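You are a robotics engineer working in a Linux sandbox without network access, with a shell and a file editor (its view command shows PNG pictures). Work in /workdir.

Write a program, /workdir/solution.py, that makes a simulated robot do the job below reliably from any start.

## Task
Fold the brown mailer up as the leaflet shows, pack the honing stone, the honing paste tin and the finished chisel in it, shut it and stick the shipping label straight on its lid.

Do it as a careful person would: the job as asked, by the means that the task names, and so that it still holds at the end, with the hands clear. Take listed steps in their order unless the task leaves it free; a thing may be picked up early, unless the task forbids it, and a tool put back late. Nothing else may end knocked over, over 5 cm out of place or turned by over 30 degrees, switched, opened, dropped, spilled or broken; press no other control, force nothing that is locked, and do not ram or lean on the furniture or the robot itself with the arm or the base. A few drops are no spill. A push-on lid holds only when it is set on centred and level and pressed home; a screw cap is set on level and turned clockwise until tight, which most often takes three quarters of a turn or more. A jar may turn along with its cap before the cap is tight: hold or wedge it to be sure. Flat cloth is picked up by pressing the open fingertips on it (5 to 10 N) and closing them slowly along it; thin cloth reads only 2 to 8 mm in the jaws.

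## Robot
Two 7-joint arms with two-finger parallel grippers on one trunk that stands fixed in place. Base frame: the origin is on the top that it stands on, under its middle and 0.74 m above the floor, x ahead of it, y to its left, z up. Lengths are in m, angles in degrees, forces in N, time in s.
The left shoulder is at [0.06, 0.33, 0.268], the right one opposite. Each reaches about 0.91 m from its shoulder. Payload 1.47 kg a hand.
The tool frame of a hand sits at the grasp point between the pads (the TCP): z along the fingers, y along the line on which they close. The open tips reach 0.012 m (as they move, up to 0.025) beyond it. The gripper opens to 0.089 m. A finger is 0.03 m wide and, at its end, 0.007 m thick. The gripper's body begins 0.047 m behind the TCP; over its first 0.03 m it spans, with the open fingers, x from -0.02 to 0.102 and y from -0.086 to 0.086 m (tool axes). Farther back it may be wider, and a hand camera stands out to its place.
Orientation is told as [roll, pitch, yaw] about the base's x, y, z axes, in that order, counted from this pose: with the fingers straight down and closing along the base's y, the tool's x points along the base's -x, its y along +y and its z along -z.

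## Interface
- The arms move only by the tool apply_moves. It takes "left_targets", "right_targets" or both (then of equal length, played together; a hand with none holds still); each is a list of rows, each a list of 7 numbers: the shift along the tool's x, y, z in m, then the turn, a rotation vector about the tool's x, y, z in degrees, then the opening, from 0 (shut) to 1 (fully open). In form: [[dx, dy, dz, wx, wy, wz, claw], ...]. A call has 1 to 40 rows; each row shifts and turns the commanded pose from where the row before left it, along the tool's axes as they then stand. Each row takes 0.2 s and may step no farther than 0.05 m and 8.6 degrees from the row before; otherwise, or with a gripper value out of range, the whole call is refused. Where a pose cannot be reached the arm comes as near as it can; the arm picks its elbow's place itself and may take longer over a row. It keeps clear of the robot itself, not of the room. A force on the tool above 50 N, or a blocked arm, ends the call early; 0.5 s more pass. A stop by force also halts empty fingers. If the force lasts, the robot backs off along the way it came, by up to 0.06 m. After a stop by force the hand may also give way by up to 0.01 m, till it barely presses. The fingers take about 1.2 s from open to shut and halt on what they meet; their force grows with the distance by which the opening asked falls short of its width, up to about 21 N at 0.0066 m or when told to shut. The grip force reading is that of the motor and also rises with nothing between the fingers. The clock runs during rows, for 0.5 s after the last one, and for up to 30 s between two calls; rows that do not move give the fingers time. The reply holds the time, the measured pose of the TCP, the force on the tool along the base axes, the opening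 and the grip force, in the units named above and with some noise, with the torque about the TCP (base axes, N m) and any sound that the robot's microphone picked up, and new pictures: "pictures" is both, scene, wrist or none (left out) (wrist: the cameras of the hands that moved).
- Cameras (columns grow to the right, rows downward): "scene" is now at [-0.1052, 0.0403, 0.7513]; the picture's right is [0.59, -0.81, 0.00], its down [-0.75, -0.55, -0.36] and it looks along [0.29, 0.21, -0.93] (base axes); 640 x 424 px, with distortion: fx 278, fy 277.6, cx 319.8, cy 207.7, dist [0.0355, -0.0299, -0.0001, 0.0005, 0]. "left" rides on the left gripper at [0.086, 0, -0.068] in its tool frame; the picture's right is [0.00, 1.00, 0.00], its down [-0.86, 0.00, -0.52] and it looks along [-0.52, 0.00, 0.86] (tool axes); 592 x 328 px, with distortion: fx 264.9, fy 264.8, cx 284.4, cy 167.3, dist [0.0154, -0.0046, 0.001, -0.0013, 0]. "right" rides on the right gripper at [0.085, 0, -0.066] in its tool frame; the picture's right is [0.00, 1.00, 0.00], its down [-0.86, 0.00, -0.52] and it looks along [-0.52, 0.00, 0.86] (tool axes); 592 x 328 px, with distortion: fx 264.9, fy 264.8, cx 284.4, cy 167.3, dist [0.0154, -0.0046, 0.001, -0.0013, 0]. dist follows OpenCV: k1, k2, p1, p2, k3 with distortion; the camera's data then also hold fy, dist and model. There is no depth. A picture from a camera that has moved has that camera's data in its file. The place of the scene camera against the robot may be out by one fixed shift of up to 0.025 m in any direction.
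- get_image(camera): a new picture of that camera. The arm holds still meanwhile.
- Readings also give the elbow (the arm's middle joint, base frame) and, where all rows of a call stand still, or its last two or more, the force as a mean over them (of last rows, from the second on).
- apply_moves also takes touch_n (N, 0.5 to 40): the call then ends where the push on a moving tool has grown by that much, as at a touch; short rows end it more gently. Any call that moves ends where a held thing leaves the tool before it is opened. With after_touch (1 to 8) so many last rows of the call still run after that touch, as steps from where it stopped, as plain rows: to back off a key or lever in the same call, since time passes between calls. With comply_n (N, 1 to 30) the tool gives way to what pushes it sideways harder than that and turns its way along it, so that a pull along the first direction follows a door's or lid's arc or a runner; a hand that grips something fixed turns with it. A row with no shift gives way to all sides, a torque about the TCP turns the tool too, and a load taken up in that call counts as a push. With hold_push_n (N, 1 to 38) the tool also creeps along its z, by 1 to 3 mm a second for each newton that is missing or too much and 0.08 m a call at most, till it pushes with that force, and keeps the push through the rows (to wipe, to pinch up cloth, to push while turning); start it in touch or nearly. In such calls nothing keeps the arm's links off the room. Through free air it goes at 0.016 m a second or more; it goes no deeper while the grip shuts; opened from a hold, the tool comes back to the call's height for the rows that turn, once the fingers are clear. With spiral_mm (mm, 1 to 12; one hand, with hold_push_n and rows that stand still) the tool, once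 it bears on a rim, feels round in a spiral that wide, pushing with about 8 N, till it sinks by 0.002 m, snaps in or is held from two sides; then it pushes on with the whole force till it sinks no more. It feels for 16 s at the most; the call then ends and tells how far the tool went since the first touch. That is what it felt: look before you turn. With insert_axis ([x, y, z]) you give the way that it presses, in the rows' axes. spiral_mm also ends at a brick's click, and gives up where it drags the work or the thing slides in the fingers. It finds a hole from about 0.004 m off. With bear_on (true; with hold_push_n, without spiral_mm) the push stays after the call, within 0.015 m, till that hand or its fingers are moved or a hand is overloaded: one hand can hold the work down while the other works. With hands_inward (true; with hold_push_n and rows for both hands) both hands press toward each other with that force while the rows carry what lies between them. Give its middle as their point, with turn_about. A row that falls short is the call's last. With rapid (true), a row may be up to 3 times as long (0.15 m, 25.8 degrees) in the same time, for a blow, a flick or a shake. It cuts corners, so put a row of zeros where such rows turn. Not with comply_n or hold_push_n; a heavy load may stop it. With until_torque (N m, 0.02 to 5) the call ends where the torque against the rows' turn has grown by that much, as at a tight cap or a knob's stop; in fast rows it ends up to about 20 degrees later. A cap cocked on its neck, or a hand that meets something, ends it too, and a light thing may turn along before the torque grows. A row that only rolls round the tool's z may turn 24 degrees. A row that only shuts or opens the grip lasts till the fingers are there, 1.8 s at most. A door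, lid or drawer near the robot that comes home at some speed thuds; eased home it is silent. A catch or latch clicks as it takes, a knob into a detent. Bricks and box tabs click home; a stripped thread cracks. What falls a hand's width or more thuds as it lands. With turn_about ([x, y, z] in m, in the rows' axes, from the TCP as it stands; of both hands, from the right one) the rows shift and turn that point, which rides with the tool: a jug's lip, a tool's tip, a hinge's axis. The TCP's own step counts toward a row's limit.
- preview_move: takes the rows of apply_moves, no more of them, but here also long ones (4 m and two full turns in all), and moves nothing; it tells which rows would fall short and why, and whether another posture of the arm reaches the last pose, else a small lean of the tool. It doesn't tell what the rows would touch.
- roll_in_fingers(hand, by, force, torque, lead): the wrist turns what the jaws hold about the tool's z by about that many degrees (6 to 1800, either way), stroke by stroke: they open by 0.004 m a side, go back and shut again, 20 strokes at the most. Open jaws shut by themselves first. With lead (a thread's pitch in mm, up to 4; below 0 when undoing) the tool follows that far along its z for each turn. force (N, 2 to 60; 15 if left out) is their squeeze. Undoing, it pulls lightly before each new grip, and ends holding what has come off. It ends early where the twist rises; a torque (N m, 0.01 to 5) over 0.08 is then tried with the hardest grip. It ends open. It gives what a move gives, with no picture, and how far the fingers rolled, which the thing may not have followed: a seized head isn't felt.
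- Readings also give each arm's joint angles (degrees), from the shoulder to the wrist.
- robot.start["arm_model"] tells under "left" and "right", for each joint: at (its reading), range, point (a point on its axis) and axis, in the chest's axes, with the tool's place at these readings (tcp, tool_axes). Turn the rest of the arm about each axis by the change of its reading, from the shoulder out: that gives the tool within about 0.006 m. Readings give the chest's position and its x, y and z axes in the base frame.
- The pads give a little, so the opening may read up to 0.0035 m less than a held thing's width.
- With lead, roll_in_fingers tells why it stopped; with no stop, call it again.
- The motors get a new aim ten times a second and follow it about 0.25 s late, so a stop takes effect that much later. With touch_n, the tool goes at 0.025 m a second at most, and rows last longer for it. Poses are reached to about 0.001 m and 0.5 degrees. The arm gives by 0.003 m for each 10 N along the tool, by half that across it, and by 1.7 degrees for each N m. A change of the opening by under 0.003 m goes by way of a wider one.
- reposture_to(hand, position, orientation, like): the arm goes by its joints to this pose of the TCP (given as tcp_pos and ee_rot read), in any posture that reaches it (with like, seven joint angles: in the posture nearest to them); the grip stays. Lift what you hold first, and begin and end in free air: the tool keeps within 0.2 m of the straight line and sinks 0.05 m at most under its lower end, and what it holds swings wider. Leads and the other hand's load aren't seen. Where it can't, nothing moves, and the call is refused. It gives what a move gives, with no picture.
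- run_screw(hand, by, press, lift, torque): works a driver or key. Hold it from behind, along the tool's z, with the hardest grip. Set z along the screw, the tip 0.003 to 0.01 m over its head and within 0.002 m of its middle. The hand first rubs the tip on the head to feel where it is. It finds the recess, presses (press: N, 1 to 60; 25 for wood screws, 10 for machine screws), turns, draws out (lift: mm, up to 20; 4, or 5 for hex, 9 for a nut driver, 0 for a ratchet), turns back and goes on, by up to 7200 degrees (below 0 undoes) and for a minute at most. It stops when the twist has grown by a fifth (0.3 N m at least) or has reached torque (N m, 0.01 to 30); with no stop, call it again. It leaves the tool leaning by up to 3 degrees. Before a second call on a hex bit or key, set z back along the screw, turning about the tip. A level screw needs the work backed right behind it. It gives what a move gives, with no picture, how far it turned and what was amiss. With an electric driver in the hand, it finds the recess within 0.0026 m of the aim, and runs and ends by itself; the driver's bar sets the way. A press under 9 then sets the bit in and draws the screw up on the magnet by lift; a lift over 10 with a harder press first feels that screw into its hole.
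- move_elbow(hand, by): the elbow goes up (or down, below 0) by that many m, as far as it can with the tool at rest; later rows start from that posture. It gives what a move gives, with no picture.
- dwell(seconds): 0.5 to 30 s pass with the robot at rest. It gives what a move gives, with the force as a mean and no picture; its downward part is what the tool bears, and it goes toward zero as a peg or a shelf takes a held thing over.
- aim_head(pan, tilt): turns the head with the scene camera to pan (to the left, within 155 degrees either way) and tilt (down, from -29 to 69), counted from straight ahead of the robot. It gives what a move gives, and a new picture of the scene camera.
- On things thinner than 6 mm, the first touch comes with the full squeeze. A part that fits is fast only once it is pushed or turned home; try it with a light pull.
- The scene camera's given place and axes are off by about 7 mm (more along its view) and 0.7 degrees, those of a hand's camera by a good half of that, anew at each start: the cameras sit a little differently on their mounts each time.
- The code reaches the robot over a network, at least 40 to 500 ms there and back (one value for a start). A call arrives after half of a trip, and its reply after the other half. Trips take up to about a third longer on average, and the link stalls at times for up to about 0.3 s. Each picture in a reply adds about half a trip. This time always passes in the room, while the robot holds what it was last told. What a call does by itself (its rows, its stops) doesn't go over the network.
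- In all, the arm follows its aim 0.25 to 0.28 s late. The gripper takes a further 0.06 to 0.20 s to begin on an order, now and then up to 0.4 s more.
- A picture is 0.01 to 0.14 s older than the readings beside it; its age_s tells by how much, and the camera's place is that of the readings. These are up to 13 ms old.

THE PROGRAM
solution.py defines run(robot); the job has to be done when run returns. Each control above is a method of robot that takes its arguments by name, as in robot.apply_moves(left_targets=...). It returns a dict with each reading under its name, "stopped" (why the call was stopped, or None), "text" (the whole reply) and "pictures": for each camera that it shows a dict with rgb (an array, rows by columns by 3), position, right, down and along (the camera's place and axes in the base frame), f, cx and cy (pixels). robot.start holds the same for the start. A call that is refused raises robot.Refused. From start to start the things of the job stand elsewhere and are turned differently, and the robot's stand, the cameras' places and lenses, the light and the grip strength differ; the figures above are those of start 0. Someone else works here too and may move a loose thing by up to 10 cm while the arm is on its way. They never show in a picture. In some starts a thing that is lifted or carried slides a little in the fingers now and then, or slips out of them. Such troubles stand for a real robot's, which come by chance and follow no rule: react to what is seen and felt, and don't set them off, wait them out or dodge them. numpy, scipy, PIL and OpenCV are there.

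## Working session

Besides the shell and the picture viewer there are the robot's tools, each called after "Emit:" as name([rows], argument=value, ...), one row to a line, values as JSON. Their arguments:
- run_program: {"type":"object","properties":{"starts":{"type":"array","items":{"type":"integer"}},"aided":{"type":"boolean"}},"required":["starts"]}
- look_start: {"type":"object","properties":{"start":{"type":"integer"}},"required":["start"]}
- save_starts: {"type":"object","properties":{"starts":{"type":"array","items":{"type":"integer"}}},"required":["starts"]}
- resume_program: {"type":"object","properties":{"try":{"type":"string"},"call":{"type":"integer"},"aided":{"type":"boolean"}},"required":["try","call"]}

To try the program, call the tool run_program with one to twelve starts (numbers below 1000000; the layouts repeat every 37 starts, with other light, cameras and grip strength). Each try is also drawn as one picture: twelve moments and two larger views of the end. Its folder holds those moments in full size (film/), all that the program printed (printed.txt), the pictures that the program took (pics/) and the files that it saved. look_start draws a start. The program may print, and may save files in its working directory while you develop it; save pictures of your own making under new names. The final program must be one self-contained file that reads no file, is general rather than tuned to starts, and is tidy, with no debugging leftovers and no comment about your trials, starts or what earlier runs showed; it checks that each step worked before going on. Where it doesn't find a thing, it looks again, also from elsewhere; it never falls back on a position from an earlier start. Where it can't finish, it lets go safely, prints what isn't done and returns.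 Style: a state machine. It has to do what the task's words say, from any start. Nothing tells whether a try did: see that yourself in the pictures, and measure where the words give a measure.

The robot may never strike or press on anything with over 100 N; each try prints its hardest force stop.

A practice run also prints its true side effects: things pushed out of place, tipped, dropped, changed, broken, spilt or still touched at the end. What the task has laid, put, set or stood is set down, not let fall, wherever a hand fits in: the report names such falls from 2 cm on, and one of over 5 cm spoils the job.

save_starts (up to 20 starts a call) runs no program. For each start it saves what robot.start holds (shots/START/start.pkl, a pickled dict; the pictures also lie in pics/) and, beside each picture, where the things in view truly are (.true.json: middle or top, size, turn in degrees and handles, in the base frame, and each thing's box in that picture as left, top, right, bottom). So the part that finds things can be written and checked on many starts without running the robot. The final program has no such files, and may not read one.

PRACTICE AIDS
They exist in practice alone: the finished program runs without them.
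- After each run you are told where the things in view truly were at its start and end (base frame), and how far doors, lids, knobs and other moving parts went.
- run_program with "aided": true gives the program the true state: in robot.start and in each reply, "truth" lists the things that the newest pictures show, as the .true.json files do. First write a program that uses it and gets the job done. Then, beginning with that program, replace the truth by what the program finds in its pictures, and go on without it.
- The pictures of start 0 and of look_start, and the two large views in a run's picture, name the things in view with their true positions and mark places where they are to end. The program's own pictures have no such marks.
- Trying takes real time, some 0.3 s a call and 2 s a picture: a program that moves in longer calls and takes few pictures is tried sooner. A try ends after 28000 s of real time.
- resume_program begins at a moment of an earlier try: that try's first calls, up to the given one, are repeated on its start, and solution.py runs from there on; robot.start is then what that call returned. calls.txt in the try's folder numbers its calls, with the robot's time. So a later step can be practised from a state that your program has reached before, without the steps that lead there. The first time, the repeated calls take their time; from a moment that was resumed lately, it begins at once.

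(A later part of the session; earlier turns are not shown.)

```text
truly, parts that move: brown mailer front wall turns from 90 (shut) to 0 (open) degrees: 0 at the start, 0 to 161.5 on the way, 87.4 at the end; brown mailer right front ear turns from 90 (shut) to 0 (open) degrees: -0 at the start, -67.3 to 164.2 on the way, 89.5 at the end; brown mailer left front ear turns from 90 (shut) to 0 (open) degrees: -0 at the start, -67.3 to 164.1 on the way, 89.5 at the end; brown mailer right outer wall turns from 90 (shut) to 0 (open) degrees: 0 at the start, -0.5 to 90.4 on the way, 89.6 at the end; brown mailer right wall top turns from 90 (shut) to 0 (open) degrees: 0 at the start, -0.6 to 98.4 on the way, 83.1 at the end; brown mailer right inner wall turns from 90 (shut) to 0 (open) degrees: 0 at the start, 0 to 109.1 on the way, 96.2 at the end; brown mailer left outer wall turns from 90 (shut) to 0 (open) degrees: 0 at the start, 0 to 90.4 on the way, 89.6 at the end; brown mailer left inner wall turns from 90 (shut) to 0 (open) degrees: 0 at the start, 0 to 108.3 on the way, 94.7 at the end

start 3339: the program ran to its end; ended at 883 s after 600 calls; force stops 0; side effects: none; picture: runs/086_start3339/film.png
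truly, at the start (base frame, m): brown mailer middle [0.234, 0.011, 0.002], turned 81.0 degrees; honing stone middle [0.199, -0.34, 0.009], turned -129.0 degrees; brown mailer inside top [0.23, 0.011, 0.003], turned 81.0 degrees; honing paste tin middle [0.371, -0.348, 0.009], turned 114.0 degrees; finished chisel middle [0.317, -0.191, 0.01], turned -153.0 degrees; shipping label middle [0.306, 0.5, 0.075], turned 106.0 degrees; brown mailer right front ear middle [0.344, 0.128, 0.002], turned to -0.0 degrees (shut 90.0, open 0.0); brown mailer left front ear middle [0.304, -0.134, 0.002], turned to -0.0 degrees (shut 90.0, open 0.0); brown mailer front wall middle [0.325, -0.003, 0.002], turned to 0.0 degrees (shut 90.0, open 0.0); brown mailer right outer wall middle [0.255, 0.149, 0.002], turned to 0.0 degrees (shut 90.0, open 0.0); brown mailer right wall top middle [0.26, 0.184, 0.002], turned to 0.0 degrees (shut 90.0, open 0.0); brown mailer left inner wall middle [0.202, -0.196, 0.002], turned to 0.0 degrees (shut 90.0, open 0.0); brown mailer left wall top middle [0.207, -0.162, 0.002], turned to 0.0 degrees (shut 90.0, open 0.0); brown mailer right inner wall middle [0.265, 0.218, 0.002], turned to 0.0 degrees (shut 90.0, open 0.0); brown mailer left outer wall middle [0.212, -0.128, 0.002], turned to 0.0 degrees (shut 90.0, open 0.0); brown mailer right back ear middle [0.163, 0.156, 0.002], turned to 0.0 degrees (shut 90.0, open 0.0)
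truly, at the end (base frame, m): shipping label middle [0.395, 0.106, 0.064], turned 91.0 degrees; brown mailer left wall top middle [0.401, -0.025, 0.065], turned to 82.9 degrees (shut 90.0, open 0.0); brown mailer right wall top middle [0.396, 0.186, 0.065], turned to 84.3 degrees (shut 90.0, open 0.0); brown mailer left lid wing middle [0.395, -0.017, 0.039], turned to 89.1 degrees (shut 90.0, open 0.0); brown mailer left outer wall middle [0.401, -0.028, 0.033], turned to 89.6 degrees (shut 90.0, open 0.0); brown mailer left inner wall middle [0.401, -0.021, 0.034], turned to 96.4 degrees (shut 90.0, open 0.0); brown mailer right lid wing middle [0.391, 0.178, 0.039], turned to 89.1 degrees (shut 90.0, open 0.0); brown mailer right outer wall middle [0.396, 0.189, 0.033], turned to 89.6 degrees (shut 90.0, open 0.0); brown mailer right inner wall middle [0.396, 0.182, 0.034], turned to 95.0 degrees (shut 90.0, open 0.0); brown mailer lid middle [0.393, 0.08, 0.062], turned to 95.8 degrees (shut 90.0, open 0.0); brown mailer front wall middle [0.461, 0.082, 0.033], turned to 87.8 degrees (shut 90.0, open 0.0); brown mailer tuck flap middle [0.455, 0.082, 0.032], turned to 83.3 degrees (shut 90.0, open 0.0); brown mailer back wall middle [0.335, 0.079, 0.033], turned to 86.4 degrees (shut 90.0, open 0.0); label feeder middle [0.274, 0.491, 0.038], turned 106.0 degrees
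truly, parts that move: brown mailer right front ear turns from 90 (shut) to 0 (open) degrees: -0 at the start, -69.6 to 165.8 on the way, 89.5 at the end; brown mailer left front ear turns from 90 (shut) to 0 (open) degrees: -0 at the start, -69.6 to 165.5 on the way, 89.5 at the end; brown mailer front wall turns from 90 (shut) to 0 (open) degrees: 0 at the start, 0 to 161.7 on the way, 87.8 at the end; brown mailer right outer wall turns from 90 (shut) to 0 (open) degrees: 0 at the start, 0 to 90.4 on the way, 89.6 at the end; brown mailer right wall top turns from 90 (shut) to 0 (open) degrees: 0 at the start, 0 to 99.3 on the way, 84.3 at the end; brown mailer left inner wall turns from 90 (shut) to 0 (open) degrees: 0 at the start, 0 to 108.2 on the way, 96.4 at the end; brown mailer left wall top turns from 90 (shut) to 0 (open) degrees: 0 at the start, -0.6 to 98.9 on the way, 82.9 at the end; brown mailer right inner wall turns from 90 (shut) to 0 (open) degrees: 0 at the start, 0 to 105.5 on the way, 95 at the end
trouble: a move ended early: stopped (right hand): the held thing left the tool; the commanded pose is now the measured one

start 3341: the program ran to its end; ended at 852 s after 586 calls; force stops 1, the hardest at 50 N; side effects: none; picture: runs/086_start3341/film.png
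truly, at the start (base frame, m): brown mailer middle [0.216, 0.133, 0.002], turned 91.0 degrees; honing stone middle [0.268, -0.192, 0.009], turned 72.0 degrees; brown mailer inside top [0.212, 0.133, 0.003], turned 91.0 degrees; honing paste tin middle [0.23, -0.328, 0.009], turned -178.0 degrees; finished chisel middle [0.059, -0.226, 0.01], turned 180.0 degrees; brown mailer right front ear middle [0.304, 0.267, 0.002], turned to -0.0 degrees (shut 90.0, open 0.0); brown mailer front wall middle [0.308, 0.135, 0.002], turned to 0.0 degrees (shut 90.0, open 0.0); brown mailer right outer wall middle [0.212, 0.273, 0.002], turned to 0.0 degrees (shut 90.0, open 0.0); brown mailer right wall top middle [0.212, 0.307, 0.002], turned to 0.0 degrees (shut 90.0, open 0.0); brown mailer right inner wall middle [0.211, 0.342, 0.002], turned to 0.0 degrees (shut 90.0, open 0.0); brown mailer left front ear middle [0.31, 0.002, 0.002], turned to -0.0 degrees (shut 90.0, open 0.0); brown mailer left inner wall middle [0.22, -0.076, 0.002], turned to 0.0 degrees (shut 90.0, open 0.0); brown mailer left wall top middle [0.219, -0.042, 0.002], turned to 0.0 degrees (shut 90.0, open 0.0); brown mailer left outer wall middle [0.219, -0.007, 0.002], turned to 0.0 degrees (shut 90.0, open 0.0); brown mailer right back ear middle [0.121, 0.263, 0.002], turned to 0.0 degrees (shut 90.0, open 0.0); brown mailer back wall middle [0.122, 0.131, 0.002], turned to -0.0 degrees (shut 90.0, open 0.0)
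truly, at the end (base frame, m): shipping label middle [0.303, 0.187, 0.064], turned 92.0 degrees; brown mailer left wall top middle [0.31, 0.057, 0.065], turned to 82.8 degrees (shut 90.0, open 0.0); brown mailer right wall top middle [0.306, 0.268, 0.065], turned to 83.5 degrees (shut 90.0, open 0.0); brown mailer right front ear middle [0.342, 0.268, 0.033], turned to 89.5 degrees (shut 90.0, open 0.0); brown mailer left lid wing middle [0.305, 0.065, 0.039], turned to 89.1 degrees (shut 90.0, open 0.0); brown mailer left outer wall middle [0.31, 0.054, 0.033], turned to 89.6 degrees (shut 90.0, open 0.0); brown mailer left inner wall middle [0.31, 0.061, 0.034], turned to 96.5 degrees (shut 90.0, open 0.0); brown mailer right lid wing middle [0.301, 0.26, 0.039], turned to 89.1 degrees (shut 90.0, open 0.0); brown mailer right outer wall middle [0.306, 0.271, 0.033], turned to 89.6 degrees (shut 90.0, open 0.0); brown mailer right inner wall middle [0.306, 0.264, 0.034], turned to 95.8 degrees (shut 90.0, open 0.0); brown mailer lid middle [0.303, 0.163, 0.062], turned to 96.0 degrees (shut 90.0, open 0.0); brown mailer front wall middle [0.371, 0.164, 0.033], turned to 87.7 degrees (shut 90.0, open 0.0); brown mailer tuck flap middle [0.365, 0.164, 0.032], turned to 83.0 degrees (shut 90.0, open 0.0); brown mailer back wall middle [0.245, 0.161, 0.033], turned to 86.1 degrees (shut 90.0, open 0.0)
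truly, parts that move: brown mailer right front ear turns from 90 (shut) to 0 (open) degrees: -0 at the start, -76.7 to 165.5 on the way, 89.5 at the end; brown mailer front wall turns from 90 (shut) to 0 (open) degrees: 0 at the start, 0 to 161.4 on the way, 87.7 at the end; brown mailer right outer wall turns from 90 (shut) to 0 (open) degrees: 0 at the start, 0 to 90.4 on the way, 89.6 at the end; brown mailer right wall top turns from 90 (shut) to 0 (open) degrees: 0 at the start, 0 to 95.2 on the way, 83.5 at the end; brown mailer right inner wall turns from 90 (shut) to 0 (open) degrees: 0 at the start, 0 to 107.4 on the way, 95.8 at the end; brown mailer left front ear turns from 90 (shut) to 0 (open) degrees: -0 at the start, -76.7 to 164.5 on the way, 89.5 at the end; brown mailer left inner wall turns from 90 (shut) to 0 (open) degrees: 0 at the start, 0 to 108.6 on the way, 96.5 at the end; brown mailer left wall top turns from 90 (shut) to 0 (open) degrees: 0 at the start, -0.6 to 93.6 on the way, 82.8 at the end
trouble: a move ended early: stopped in row 4 (left hand): the force on the tool passed its limit at 50 N (the readings are from after the stop); the commanded pose is now the measured one

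start 3348: the program ran to its end; ended at 979 s after 736 calls; force stops 6, the hardest at 52 N; side effects: none; picture: runs/086_start3348/film.png
truly, at the start (base frame, m): brown mailer middle [0.225, 0.058, 0.002], turned 71.0 degrees; honing stone middle [0.287, -0.202, 0.009], turned -75.0 degrees; brown mailer inside top [0.221, 0.059, 0.003], turned 71.0 degrees; honing paste tin middle [0.282, -0.325, 0.009], turned 95.0 degrees; finished chisel middle [0.093, -0.174, 0.01], turned -20.0 degrees; brown mailer right front ear middle [0.355, 0.154, 0.002], turned to -0.0 degrees (shut 90.0, open 0.0); brown mailer right outer wall middle [0.27, 0.191, 0.002], turned to 0.0 degrees (shut 90.0, open 0.0); brown mailer front wall middle [0.313, 0.028, 0.002], turned to 0.0 degrees (shut 90.0, open 0.0); brown mailer right wall top middle [0.282, 0.224, 0.002], turned to 0.0 degrees (shut 90.0, open 0.0); brown mailer left front ear middle [0.269, -0.097, 0.002], turned to -0.0 degrees (shut 90.0, open 0.0); brown mailer right inner wall middle [0.293, 0.256, 0.002], turned to 0.0 degrees (shut 90.0, open 0.0); brown mailer right back ear middle [0.181, 0.213, 0.002], turned to 0.0 degrees (shut 90.0, open 0.0); brown mailer left outer wall middle [0.18, -0.074, 0.002], turned to 0.0 degrees (shut 90.0, open 0.0); brown mailer left wall top middle [0.169, -0.107, 0.002], turned to 0.0 degrees (shut 90.0, open 0.0); brown mailer left inner wall middle [0.158, -0.14, 0.002], turned to 0.0 degrees (shut 90.0, open 0.0); brown mailer back wall middle [0.137, 0.088, 0.002], turned to -0.0 degrees (shut 90.0, open 0.0)
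truly, at the end (base frame, m): brown mailer middle [0.331, 0.176, 0.002], turned 88.0 degrees; honing stone middle [0.376, 0.133, 0.012], turned -92.0 degrees; shipping label middle [0.337, 0.201, 0.073], turned 88.0 degrees; brown mailer right wall top middle [0.334, 0.281, 0.065], turned to 85.2 degrees (shut 90.0, open 0.0); brown mailer left wall top middle [0.329, 0.07, 0.065], turned to 83.8 degrees (shut 90.0, open 0.0); brown mailer right lid wing middle [0.337, 0.273, 0.048], turned to 88.9 degrees (shut 90.0, open 0.0); brown mailer right front ear middle [0.371, 0.28, 0.034], turned to 89.5 degrees (shut 90.0, open 0.0); brown mailer left lid wing middle [0.332, 0.078, 0.048], turned to 88.9 degrees (shut 90.0, open 0.0); brown mailer left front ear middle [0.365, 0.07, 0.034], turned to 89.5 degrees (shut 90.0, open 0.0); brown mailer right outer wall middle [0.334, 0.284, 0.033], turned to 89.6 degrees (shut 90.0, open 0.0); brown mailer right inner wall middle [0.334, 0.277, 0.034], turned to 94.2 degrees (shut 90.0, open 0.0); brown mailer lid middle [0.331, 0.176, 0.071], turned to 82.9 degrees (shut 90.0, open 0.0); brown mailer left outer wall middle [0.328, 0.067, 0.033], turned to 89.6 degrees (shut 90.0, open 0.0); brown mailer left inner wall middle [0.329, 0.074, 0.034], turned to 95.5 degrees (shut 90.0, open 0.0); brown mailer tuck flap middle [0.391, 0.174, 0.049], turned to 94.5 degrees (shut 90.0, open 0.0); brown mailer front wall middle [0.396, 0.174, 0.033], turned to 84.8 degrees (shut 90.0, open 0.0)
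truly, parts that move: brown mailer right front ear turns from 90 (shut) to 0 (open) degrees: -0 at the start, -64.8 to 162.9 on the way, 89.5 at the end; brown mailer right outer wall turns from 90 (shut) to 0 (open) degrees: 0 at the start, 0 to 90.4 on the way, 89.6 at the end; brown mailer front wall turns from 90 (shut) to 0 (open) degrees: 0 at the start, 0 to 160.9 on the way, 84.8 at the end; brown mailer right wall top turns from 90 (shut) to 0 (open) degrees: 0 at the start, -0.2 to 98.9 on the way, 85.2 at the end; brown mailer left front ear turns from 90 (shut) to 0 (open) degrees: -0 at the start, -64.8 to 165 on the way, 89.5 at the end; brown mailer right inner wall turns from 90 (shut) to 0 (open) degrees: 0 at the start, -0.1 to 108.7 on the way, 94.2 at the end; brown mailer right back ear turns from 90 (shut) to 0 (open) degrees: 0 at the start, -0.9 to 166.2 on the way, 89.8 at the end; brown mailer left outer wall turns from 90 (shut) to 0 (open) degrees: 0 at the start, -0.9 to 90.4 on the way, 89.6 at the end
trouble: a move ended early: stopped in row 5 (right hand): the force on the tool passed its limit at 50 N (the readings are from after the stop); the commanded pose is now the measured one
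trouble: a move ended early: stopped in row 2 (right hand): the force on the tool passed its limit at 52 N (the readings are from after the stop); the commanded pose is now the measured one
trouble: a move ended early: stopped in row 2 (right hand): the force on the tool passed its limit at 50 N (the readings are from after the stop); the commanded pose is now the measured one
trouble: a move ended early: stopped in row 2 (right hand): the force on the tool passed its limit at 50 N (the readings are from after the stop); the commanded pose is now the measured one
trouble: a move ended early: stopped in row 2 (right hand): the force on the tool passed its limit at 50 N (the readings are from after the stop); the commanded pose is now the measured one
trouble: a move ended early: stopped in row 2 (right hand): the force on the tool passed its limit at 50 N (the readings are from after the stop); the commanded pose is now the measured one

start 3353: the program ran to its end; ended at 869 s after 517 calls; force stops 0; side effects: none; picture: runs/086_start3353/film.png
truly, at the start (base frame, m): brown mailer middle [0.291, -0.206, 0.002], turned 104.0 degrees; honing stone middle [0.375, -0.532, 0.009], turned 173.0 degrees; brown mailer inside top [0.287, -0.207, 0.003], turned 104.0 degrees; honing paste tin middle [0.386, -0.686, 0.009], turned -153.0 degrees; finished chisel middle [0.182, -0.573, 0.01], turned -100.0 degrees; shipping label middle [0.18, 0.163, 0.075], turned 65.0 degrees; brown mailer right front ear middle [0.348, -0.055, 0.002], turned to -0.0 degrees (shut 90.0, open 0.0); maple dowel middle [0.237, -1.022, 0.033], turned 90.0 degrees; brown mailer front wall middle [0.381, -0.183, 0.002], turned to 0.0 degrees (shut 90.0, open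 0.0); brown mailer right outer wall middle [0.257, -0.071, 0.002], turned to 0.0 degrees (shut 90.0, open 0.0); brown mailer right wall top middle [0.248, -0.037, 0.002], turned to 0.0 degrees (shut 90.0, open 0.0); brown mailer right inner wall middle [0.24, -0.004, 0.002], turned to 0.0 degrees (shut 90.0, open 0.0); maple dowel middle [0.237, -1.064, 0.033], turned 90.0 degrees; brown mailer left lid wing middle [0.141, -0.369, 0.002], turned to 0.0 degrees (shut 90.0, open 0.0)
truly, at the end (base frame, m): shipping label middle [0.391, -0.096, 0.064], turned 97.0 degrees; brown mailer left wall top middle [0.411, -0.224, 0.065], turned to 84.0 degrees (shut 90.0, open 0.0); brown mailer right wall top middle [0.381, -0.015, 0.065], turned to 85.8 degrees (shut 90.0, open 0.0); brown mailer right front ear middle [0.416, -0.01, 0.033], turned to 89.5 degrees (shut 90.0, open 0.0); brown mailer left lid wing middle [0.406, -0.216, 0.039], turned to 89.1 degrees (shut 90.0, open 0.0); brown mailer left outer wall middle [0.411, -0.227, 0.033], turned to 89.6 degrees (shut 90.0, open 0.0); brown mailer left inner wall middle [0.41, -0.22, 0.034], turned to 95.3 degrees (shut 90.0, open 0.0); brown mailer right lid wing middle [0.379, -0.024, 0.039], turned to 89.1 degrees (shut 90.0, open 0.0); brown mailer right outer wall middle [0.381, -0.012, 0.033], turned to 89.6 degrees (shut 90.0, open 0.0); brown mailer right inner wall middle [0.382, -0.019, 0.034], turned to 93.5 degrees (shut 90.0, open 0.0); brown mailer lid middle [0.393, -0.12, 0.062], turned to 93.9 degrees (shut 90.0, open 0.0); brown mailer front wall middle [0.458, -0.111, 0.033], turned to 87.3 degrees (shut 90.0, open 0.0); brown mailer tuck flap middle [0.453, -0.111, 0.032], turned to 85.3 degrees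 (shut 90.0, open 0.0); brown mailer back wall middle [0.334, -0.128, 0.033], turned to 88.3 degrees (shut 90.0, open 0.0)
truly, parts that move: brown mailer right front ear turns from 90 (shut) to 0 (open) degrees: -0 at the start, -73.7 to 164.9 on the way, 89.5 at the end; brown mailer front wall turns from 90 (shut) to 0 (open) degrees: 0 at the start, 0 to 162.6 on the way, 87.3 at the end; brown mailer right outer wall turns from 90 (shut) to 0 (open) degrees: 0 at the start, -0.3 to 90.4 on the way, 89.6 at the end; brown mailer right wall top turns from 90 (shut) to 0 (open) degrees: 0 at the start, -0.6 to 99.1 on the way, 85.8 at the end; brown mailer right inner wall turns from 90 (shut) to 0 (open) degrees: 0 at the start, 0 to 108.4 on the way, 93.5 at the end; brown mailer left lid wing turns from 90 (shut) to 0 (open) degrees: 0 at the start, 0 to 160.4 on the way, 89.1 at the end; brown mailer left inner wall turns from 90 (shut) to 0 (open) degrees: 0 at the start, 0 to 107.8 on the way, 95.3 at the end; brown mailer left wall top turns from 90 (shut) to 0 (open) degrees: 0 at the start, 0 to 99.1 on the way, 84 at the end

start 3354: the program ran to its end; ended at 816 s after 595 calls; force stops 0; side effects: none; picture: runs/086_start3354/film.png
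truly, at the start (base frame, m): brown mailer middle [0.269, -0.115, 0.002], turned 87.0 degrees; honing stone middle [0.231, -0.566, 0.009], turned 176.0 degrees; brown mailer inside top [0.265, -0.115, 0.003], turned 87.0 degrees; honing paste tin middle [0.366, -0.405, 0.009], turned 167.0 degrees; finished chisel middle [0.191, -0.469, 0.01], turned 39.0 degrees; shipping label middle [0.156, 0.147, 0.075], turned 56.0 degrees; brown mailer right front ear middle [0.369, 0.012, 0.002], turned to -0.0 degrees (shut 90.0, open 0.0); brown mailer front wall middle [0.362, -0.121, 0.002], turned to 0.0 degrees (shut 90.0, open 0.0); brown mailer right outer wall middle [0.278, 0.025, 0.002], turned to 0.0 degrees (shut 90.0, open 0.0); brown mailer right wall top middle [0.28, 0.06, 0.002], turned to 0.0 degrees (shut 90.0, open 0.0); brown mailer right inner wall middle [0.282, 0.094, 0.002], turned to 0.0 degrees (shut 90.0, open 0.0); brown mailer left front ear middle [0.353, -0.253, 0.002], turned to -0.0 degrees (shut 90.0, open 0.0); brown mailer right back ear middle [0.186, 0.023, 0.002], turned to 0.0 degrees (shut 90.0, open 0.0); brown mailer left outer wall middle [0.261, -0.255, 0.002], turned to 0.0 degrees (shut 90.0, open 0.0); brown mailer back wall middle [0.176, -0.109, 0.002], turned to -0.0 degrees (shut 90.0, open 0.0); brown mailer left wall top middle [0.259, -0.29, 0.002], turned to 0.0 degrees (shut 90.0, open 0.0)
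truly, at the end (base frame, m): brown mailer middle [0.336, -0.159, 0.002], turned 109.0 degrees; shipping label middle [0.327, -0.136, 0.064], turned 110.0 degrees; brown mailer left wall top middle [0.37, -0.258, 0.065], turned to 83.8 degrees (shut 90.0, open 0.0); brown mailer right wall top middle [0.301, -0.059, 0.065], turned to 82.9 degrees (shut 90.0, open 0.0); brown mailer left lid wing middle [0.364, -0.252, 0.039], turned to 89.1 degrees (shut 90.0, open 0.0); brown mailer left outer wall middle [0.371, -0.262, 0.033], turned to 89.6 degrees (shut 90.0, open 0.0); brown mailer left inner wall middle [0.369, -0.255, 0.034], turned to 95.5 degrees (shut 90.0, open 0.0); brown mailer right front ear middle [0.335, -0.048, 0.033], turned to 89.5 degrees (shut 90.0, open 0.0); brown mailer lid middle [0.332, -0.16, 0.062], turned to 94.2 degrees (shut 90.0, open 0.0); brown mailer right lid wing middle [0.3, -0.068, 0.039], turned to 89.1 degrees (shut 90.0, open 0.0); brown mailer front wall middle [0.395, -0.138, 0.033], turned to 87.3 degrees (shut 90.0, open 0.0); brown mailer right inner wall middle [0.303, -0.063, 0.034], turned to 96.4 degrees (shut 90.0, open 0.0); brown mailer right outer wall middle [0.3, -0.056, 0.033], turned to 89.6 degrees (shut 90.0, open 0.0); brown mailer tuck flap middle [0.39, -0.14, 0.032], turned to 85.0 degrees (shut 90.0, open 0.0); brown mailer back wall middle [0.276, -0.179, 0.033], turned to 88.0 degrees (shut 90.0, open 0.0); label feeder middle [0.129, 0.165, 0.038], turned 56.0 degrees
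truly, parts that move: brown mailer right front ear turns from 90 (shut) to 0 (open) degrees: -0 at the start, -58.3 to 165.7 on the way, 89.5 at the end; brown mailer front wall turns from 90 (shut) to 0 (open) degrees: 0 at the start, 0 to 159 on the way, 87.3 at the end; brown mailer right outer wall turns from 90 (shut) to 0 (open) degrees: 0 at the start, 0 to 90.4 on the way, 89.6 at the end; brown mailer right wall top turns from 90 (shut) to 0 (open) degrees: 0 at the start, -0.7 to 98.7 on the way, 82.9 at the end; brown mailer right inner wall turns from 90 (shut) to 0 (open) degrees: 0 at the start, 0 to 108.9 on the way, 96.4 at the end; brown mailer left front ear turns from 90 (shut) to 0 (open) degrees: -0 at the start, -58.3 to 164.9 on the way, 89.5 at the end; brown mailer right back ear turns from 90 (shut) to 0 (open) degrees: 0 at the start, -3.1 to 164.8 on the way, 89.5 at the end; brown mailer left outer wall turns from 90 (shut) to 0 (open) degrees: 0 at the start, 0 to 90.4 on the way, 89.6 at the end
trouble: a move ended early: stopped (right hand): the held thing left the tool; the commanded pose is now the measured one

start 3359: the program ran to its end; ended at 764 s after 571 calls; force stops 0; side effects: none; picture: runs/086_start3359/film.png
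truly, at the start (base frame, m): brown mailer middle [0.263, -0.106, 0.002], turned 61.0 degrees; honing stone middle [0.317, -0.618, 0.009], turned 167.0 degrees; brown mailer inside top [0.259, -0.104, 0.003], turned 61.0 degrees; honing paste tin middle [0.12, -0.542, 0.009], turned -158.0 degrees; finished chisel middle [0.255, -0.443, 0.01], turned -164.0 degrees; shipping label middle [0.283, 0.23, 0.075], turned 95.0 degrees; brown mailer right front ear middle [0.407, -0.035, 0.002], turned to -0.0 degrees (shut 90.0, open 0.0); brown mailer right wall top middle [0.347, 0.047, 0.002], turned to 0.0 degrees (shut 90.0, open 0.0); brown mailer right outer wall middle [0.331, 0.016, 0.002], turned to 0.0 degrees (shut 90.0, open 0.0); brown mailer right inner wall middle [0.364, 0.077, 0.002], turned to 0.0 degrees (shut 90.0, open 0.0); brown mailer front wall middle [0.344, -0.151, 0.002], turned to 0.0 degrees (shut 90.0, open 0.0); maple dowel middle [0.187, -0.972, 0.033], turned 90.0 degrees; brown mailer right back ear middle [0.247, 0.054, 0.002], turned to 0.0 degrees (shut 90.0, open 0.0); maple dowel middle [0.187, -1.014, 0.033], turned 90.0 degrees; brown mailer back wall middle [0.181, -0.061, 0.002], turned to -0.0 degrees (shut 90.0, open 0.0); label feeder middle [0.25, 0.227, 0.038], turned 95.0 degrees
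truly, at the end (base frame, m): brown mailer middle [0.336, -0.038, 0.002], turned 109.0 degrees; shipping label middle [0.326, -0.016, 0.064], turned 109.0 degrees; brown mailer left wall top middle [0.37, -0.138, 0.065], turned to 82.6 degrees (shut 90.0, open 0.0); brown mailer right wall top middle [0.302, 0.061, 0.065], turned to 85.1 degrees (shut 90.0, open 0.0); brown mailer left lid wing middle [0.363, -0.132, 0.039], turned to 89.1 degrees (shut 90.0, open 0.0); brown mailer left outer wall middle [0.371, -0.141, 0.033], turned to 89.6 degrees (shut 90.0, open 0.0); brown mailer left inner wall middle [0.369, -0.134, 0.034], turned to 96.7 degrees (shut 90.0, open 0.0); brown mailer right front ear middle [0.336, 0.073, 0.033], turned to 89.5 degrees (shut 90.0, open 0.0); brown mailer right lid wing middle [0.301, 0.053, 0.039], turned to 89.1 degrees (shut 90.0, open 0.0); brown mailer front wall middle [0.396, -0.018, 0.033], turned to 87.6 degrees (shut 90.0, open 0.0); brown mailer lid middle [0.332, -0.04, 0.062], turned to 94.8 degrees (shut 90.0, open 0.0); brown mailer right inner wall middle [0.303, 0.058, 0.034], turned to 94.2 degrees (shut 90.0, open 0.0); brown mailer right outer wall middle [0.301, 0.065, 0.033], turned to 89.6 degrees (shut 90.0, open 0.0); brown mailer tuck flap middle [0.39, -0.02, 0.032], turned to 84.3 degrees (shut 90.0, open 0.0); label feeder middle [0.25, 0.227, 0.038], turned 95.0 degrees; brown mailer back wall middle [0.277, -0.058, 0.033], turned to 87.4 degrees (shut 90.0, open 0.0)
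truly, parts that move: brown mailer right front ear turns from 90 (shut) to 0 (open) degrees: -0 at the start, -54.4 to 167.4 on the way, 89.5 at the end; brown mailer right wall top turns from 90 (shut) to 0 (open) degrees: 0 at the start, -0.8 to 97.8 on the way, 85.1 at the end; brown mailer right outer wall turns from 90 (shut) to 0 (open) degrees: 0 at the start, -0.1 to 90.4 on the way, 89.6 at the end; brown mailer right inner wall turns from 90 (shut) to 0 (open) degrees: 0 at the start, 0 to 108.9 on the way, 94.2 at the end; brown mailer front wall turns from 90 (shut) to 0 (open) degrees: 0 at the start, 0 to 157.7 on the way, 87.6 at the end; brown mailer right back ear turns from 90 (shut) to 0 (open) degrees: 0 at the start, -3.5 to 167.5 on the way, 89.5 at the end; brown mailer back wall turns from 90 (shut) to 0 (open) degrees: -0 at the start, -0 to 138 on the way, 87.4 at the end; brown mailer left front ear turns from 90 (shut) to 0 (open) degrees: -0 at the start, -54.4 to 166.4 on the way, 89.5 at the end

start 3360: the program ran to its end; ended at 993 s after 612 calls; force stops 1, the hardest at 50 N; side effects: none; picture: runs/086_start3360/film.png
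truly, at the start (base frame, m): brown mailer middle [0.206, 0.042, 0.002], turned 108.0 degrees; honing stone middle [0.236, -0.288, 0.009], turned -164.0 degrees; brown mailer inside top [0.203, 0.041, 0.003], turned 108.0 degrees; honing paste tin middle [0.373, -0.147, 0.009], turned -1.0 degrees; finished chisel middle [0.238, -0.395, 0.01], turned -166.0 degrees; shipping label middle [0.249, 0.4, 0.075], turned 104.0 degrees; brown mailer front wall middle [0.295, 0.07, 0.002], turned to 0.0 degrees (shut 90.0, open 0.0); brown mailer left front ear middle [0.334, -0.056, 0.002], turned to -0.0 degrees (shut 90.0, open 0.0); brown mailer left inner wall middle [0.271, -0.157, 0.002], turned to 0.0 degrees (shut 90.0, open 0.0); brown mailer left wall top middle [0.26, -0.125, 0.002], turned to 0.0 degrees (shut 90.0, open 0.0); brown mailer right front ear middle [0.253, 0.196, 0.002], turned to -0.0 degrees (shut 90.0, open 0.0); brown mailer left outer wall middle [0.249, -0.091, 0.002], turned to 0.0 degrees (shut 90.0, open 0.0); brown mailer right outer wall middle [0.164, 0.175, 0.002], turned to 0.0 degrees (shut 90.0, open 0.0); brown mailer left back ear middle [0.16, -0.112, 0.002], turned to 0.0 degrees (shut 90.0, open 0.0); brown mailer back wall middle [0.118, 0.013, 0.002], turned to -0.0 degrees (shut 90.0, open 0.0); brown mailer right wall top middle [0.153, 0.208, 0.002], turned to 0.0 degrees (shut 90.0, open 0.0)
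truly, at the end (base frame, m): shipping label middle [0.363, 0.185, 0.064], turned 91.0 degrees; brown mailer left wall top middle [0.368, 0.056, 0.065], turned to 82.9 degrees (shut 90.0, open 0.0); brown mailer right wall top middle [0.364, 0.266, 0.065], turned to 84.9 degrees (shut 90.0, open 0.0); brown mailer left front ear middle [0.403, 0.057, 0.033], turned to 89.5 degrees (shut 90.0, open 0.0); brown mailer right front ear middle [0.399, 0.267, 0.033], turned to 89.5 degrees (shut 90.0, open 0.0); brown mailer left lid wing middle [0.363, 0.063, 0.039], turned to 89.1 degrees (shut 90.0, open 0.0); brown mailer left outer wall middle [0.368, 0.052, 0.033], turned to 89.6 degrees (shut 90.0, open 0.0); brown mailer left inner wall middle [0.368, 0.06, 0.034], turned to 96.4 degrees (shut 90.0, open 0.0); brown mailer right lid wing middle [0.359, 0.258, 0.039], turned to 89.1 degrees (shut 90.0, open 0.0); brown mailer right outer wall middle [0.364, 0.269, 0.033], turned to 89.6 degrees (shut 90.0, open 0.0); brown mailer right inner wall middle [0.364, 0.262, 0.034], turned to 94.4 degrees (shut 90.0, open 0.0); brown mailer lid middle [0.361, 0.161, 0.062], turned to 95.4 degrees (shut 90.0, open 0.0); brown mailer front wall middle [0.429, 0.162, 0.033], turned to 87.7 degrees (shut 90.0, open 0.0); brown mailer tuck flap middle [0.423, 0.162, 0.032], turned to 83.6 degrees (shut 90.0, open 0.0); brown mailer back wall middle [0.303, 0.16, 0.033], turned to 86.8 degrees (shut 90.0, open 0.0); label feeder middle [0.217, 0.392, 0.038], turned 104.0 degrees
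truly, parts that move: brown mailer front wall turns from 90 (shut) to 0 (open) degrees: 0 at the start, 0 to 161.7 on the way, 87.7 at the end; brown mailer left front ear turns from 90 (shut) to 0 (open) degrees: -0 at the start, -69.1 to 165.5 on the way, 89.5 at the end; brown mailer left inner wall turns from 90 (shut) to 0 (open) degrees: 0 at the start, 0 to 109.1 on the way, 96.4 at the end; brown mailer left wall top turns from 90 (shut) to 0 (open) degrees: 0 at the start, -0.6 to 97.9 on the way, 82.9 at the end; brown mailer right front ear turns from 90 (shut) to 0 (open) degrees: -0 at the start, -69.1 to 165.6 on the way, 89.5 at the end; brown mailer left outer wall turns from 90 (shut) to 0 (open) degrees: 0 at the start, -0.2 to 90.4 on the way, 89.6 at the end; brown mailer right outer wall turns from 90 (shut) to 0 (open) degrees: 0 at the start, 0 to 90.4 on the way, 89.6 at the end; brown mailer left back ear turns from 90 (shut) to 0 (open) degrees: 0 at the start, -3 to 167.5 on the way, 89.5 at the end
trouble: a move ended early: stopped in row 2 (right hand): the force on the tool passed its limit at 50 N (the readings are from after the stop); the commanded pose is now the measured one

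start 3361: the program ran to its end; ended at 881 s after 550 calls; force stops 0; side effects: none; picture: runs/086_start3361/film.png
truly, at the start (base frame, m): brown mailer middle [0.281, 0.079, 0.002], turned 102.0 degrees; honing stone middle [0.296, -0.331, 0.009], turned -59.0 degrees; brown mailer inside top [0.277, 0.078, 0.003], turned 102.0 degrees; honing paste tin middle [0.348, -0.229, 0.009], turned -123.0 degrees; finished chisel middle [0.187, -0.223, 0.01], turned -174.0 degrees; shipping label middle [0.219, 0.551, 0.075], turned 116.0 degrees; brown mailer left inner wall middle [0.325, -0.126, 0.002], turned to 0.0 degrees (shut 90.0, open 0.0); brown mailer left front ear middle [0.398, -0.031, 0.002], turned to -0.0 degrees (shut 90.0, open 0.0); brown mailer right front ear middle [0.342, 0.227, 0.002], turned to -0.0 degrees (shut 90.0, open 0.0); brown mailer left wall top middle [0.318, -0.092, 0.002], turned to 0.0 degrees (shut 90.0, open 0.0); brown mailer front wall middle [0.371, 0.098, 0.002], turned to 0.0 degrees (shut 90.0, open 0.0); brown mailer left outer wall middle [0.31, -0.058, 0.002], turned to 0.0 degrees (shut 90.0, open 0.0); brown mailer right outer wall middle [0.251, 0.215, 0.002], turned to 0.0 degrees (shut 90.0, open 0.0); brown mailer right wall top middle [0.244, 0.249, 0.002], turned to 0.0 degrees (shut 90.0, open 0.0); brown mailer right inner wall middle [0.236, 0.283, 0.002], turned to 0.0 degrees (shut 90.0, open 0.0); brown mailer left back ear middle [0.219, -0.07, 0.002], turned to 0.0 degrees (shut 90.0, open 0.0)
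truly, at the end (base frame, m): shipping label middle [0.362, 0.189, 0.064], turned 89.0 degrees; brown mailer right wall top middle [0.365, 0.269, 0.065], turned to 85.7 degrees (shut 90.0, open 0.0); brown mailer left wall top middle [0.363, 0.058, 0.065], turned to 84.3 degrees (shut 90.0, open 0.0); brown mailer right front ear middle [0.4, 0.268, 0.033], turned to 89.5 degrees (shut 90.0, open 0.0); brown mailer right lid wing middle [0.359, 0.261, 0.039], turned to 89.1 degrees (shut 90.0, open 0.0); brown mailer right outer wall middle [0.365, 0.272, 0.033], turned to 89.5 degrees (shut 90.0, open 0.0); brown mailer right inner wall middle [0.365, 0.265, 0.034], turned to 93.7 degrees (shut 90.0, open 0.0); brown mailer left lid wing middle [0.357, 0.066, 0.039], turned to 89.1 degrees (shut 90.0, open 0.0); brown mailer left outer wall middle [0.363, 0.055, 0.033], turned to 89.6 degrees (shut 90.0, open 0.0); brown mailer left inner wall middle [0.363, 0.062, 0.034], turned to 95.0 degrees (shut 90.0, open 0.0); brown mailer lid middle [0.358, 0.164, 0.062], turned to 95.9 degrees (shut 90.0, open 0.0); brown mailer front wall middle [0.427, 0.163, 0.033], turned to 87.7 degrees (shut 90.0, open 0.0); brown mailer tuck flap middle [0.42, 0.163, 0.032], turned to 83.1 degrees (shut 90.0, open 0.0); brown mailer back wall middle [0.3, 0.164, 0.033], turned to 86.3 degrees (shut 90.0, open 0.0); label feeder middle [0.19, 0.536, 0.038], turned 116.0 degrees
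truly, parts that move: brown mailer left inner wall turns from 90 (shut) to 0 (open) degrees: 0 at the start, 0 to 108.8 on the way, 95 at the end; brown mailer left front ear turns from 90 (shut) to 0 (open) degrees: -0 at the start, -69.7 to 165.6 on the way, 89.5 at the end; brown mailer right front ear turns from 90 (shut) to 0 (open) degrees: -0 at the start, -69.7 to 168.2 on the way, 89.5 at the end; brown mailer left wall top turns from 90 (shut) to 0 (open) degrees: 0 at the start, -0.6 to 99.3 on the way, 84.3 at the end; brown mailer front wall turns from 90 (shut) to 0 (open) degrees: 0 at the start, 0 to 161.7 on the way, 87.7 at the end; brown mailer left outer wall turns from 90 (shut) to 0 (open) degrees: 0 at the start, -0.1 to 90.4 on the way, 89.6 at the end; brown mailer right outer wall turns from 90 (shut) to 0 (open) degrees: 0 at the start, 0 to 90.4 on the way, 89.5 at the end; brown mailer right wall top turns from 90 (shut) to 0 (open) degrees: 0 at the start, 0 to 99.2 on the way, 85.7 at the end

start 3362: the program ran to its end; ended at 805 s after 583 calls; force stops 0; side effects: none; picture: runs/086_start3362/film.png
truly, at the start (base frame, m): brown mailer middle [0.201, -0.188, 0.002], turned 80.0 degrees; honing stone middle [0.267, -0.618, 0.009], turned -14.0 degrees; brown mailer inside top [0.197, -0.188, 0.003], turned 80.0 degrees; honing paste tin middle [0.163, -0.519, 0.009], turned 65.0 degrees; finished chisel middle [0.085, -0.628, 0.01], turned 91.0 degrees; shipping label middle [0.109, 0.138, 0.075], turned 94.0 degrees; brown mailer right front ear middle [0.315, -0.074, 0.002], turned to -0.0 degrees (shut 90.0, open 0.0); brown mailer front wall middle [0.293, -0.205, 0.002], turned to 0.0 degrees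 (shut 90.0, open 0.0); brown mailer right outer wall middle [0.226, -0.051, 0.002], turned to 0.0 degrees (shut 90.0, open 0.0); brown mailer right wall top middle [0.232, -0.016, 0.002], turned to 0.0 degrees (shut 90.0, open 0.0); brown mailer right inner wall middle [0.238, 0.017, 0.002], turned to 0.0 degrees (shut 90.0, open 0.0); brown mailer left front ear middle [0.268, -0.335, 0.002], turned to -0.0 degrees (shut 90.0, open 0.0); brown mailer right back ear middle [0.134, -0.042, 0.002], turned to 0.0 degrees (shut 90.0, open 0.0); maple dowel middle [0.137, -1.022, 0.033], turned 90.0 degrees; brown mailer back wall middle [0.11, -0.172, 0.002], turned to -0.0 degrees (shut 90.0, open 0.0); brown mailer left outer wall middle [0.177, -0.326, 0.002], turned to 0.0 degrees (shut 90.0, open 0.0)
truly, at the end (base frame, m): brown mailer middle [0.284, -0.04, 0.002], turned 119.0 degrees; shipping label middle [0.27, -0.018, 0.064], turned 119.0 degrees; brown mailer left wall top middle [0.334, -0.132, 0.065], turned to 85.3 degrees (shut 90.0, open 0.0); brown mailer left lid wing middle [0.327, -0.128, 0.039], turned to 89.1 degrees (shut 90.0, open 0.0); brown mailer left outer wall middle [0.336, -0.135, 0.033], turned to 89.6 degrees (shut 90.0, open 0.0); brown mailer left inner wall middle [0.332, -0.129, 0.034], turned to 94.0 degrees (shut 90.0, open 0.0); brown mailer right wall top middle [0.233, 0.052, 0.065], turned to 84.4 degrees (shut 90.0, open 0.0); brown mailer front wall middle [0.339, -0.01, 0.033], turned to 87.9 degrees (shut 90.0, open 0.0); brown mailer right front ear middle [0.264, 0.069, 0.033], turned to 89.5 degrees (shut 90.0, open 0.0); brown mailer tuck flap middle [0.334, -0.013, 0.032], turned to 84.4 degrees (shut 90.0, open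 0.0); brown mailer lid middle [0.28, -0.042, 0.062], turned to 94.8 degrees (shut 90.0, open 0.0); brown mailer right lid wing middle [0.233, 0.043, 0.039], turned to 89.1 degrees (shut 90.0, open 0.0); brown mailer right inner wall middle [0.235, 0.049, 0.034], turned to 94.9 degrees (shut 90.0, open 0.0); brown mailer right outer wall middle [0.232, 0.055, 0.033], turned to 89.6 degrees (shut 90.0, open 0.0); brown mailer back wall middle [0.229, -0.07, 0.033], turned to 87.4 degrees (shut 90.0, open 0.0); label feeder middle [0.076, 0.136, 0.038], turned 94.0 degrees
truly, parts that move: brown mailer right front ear turns from 90 (shut) to 0 (open) degrees: -0 at the start, -78.8 to 165 on the way, 89.5 at the end; brown mailer front wall turns from 90 (shut) to 0 (open) degrees: 0 at the start, 0 to 165.5 on the way, 87.9 at the end; brown mailer right outer wall turns from 90 (shut) to 0 (open) degrees: 0 at the start, -0.2 to 90.4 on the way, 89.6 at the end; brown mailer right wall top turns from 90 (shut) to 0 (open) degrees: 0 at the start, -0.7 to 97.8 on the way, 84.4 at the end; brown mailer right inner wall turns from 90 (shut) to 0 (open) degrees: 0 at the start, 0 to 109.4 on the way, 94.9 at the end; brown mailer left front ear turns from 90 (shut) to 0 (open) degrees: -0 at the start, -78.8 to 165.5 on the way, 89.5 at the end; brown mailer right back ear turns from 90 (shut) to 0 (open) degrees: 0 at the start, -3.4 to 167.8 on the way, 89.5 at the end; brown mailer back wall turns from 90 (shut) to 0 (open) degrees: -0 at the start, -0 to 138.2 on the way, 87.4 at the end
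```

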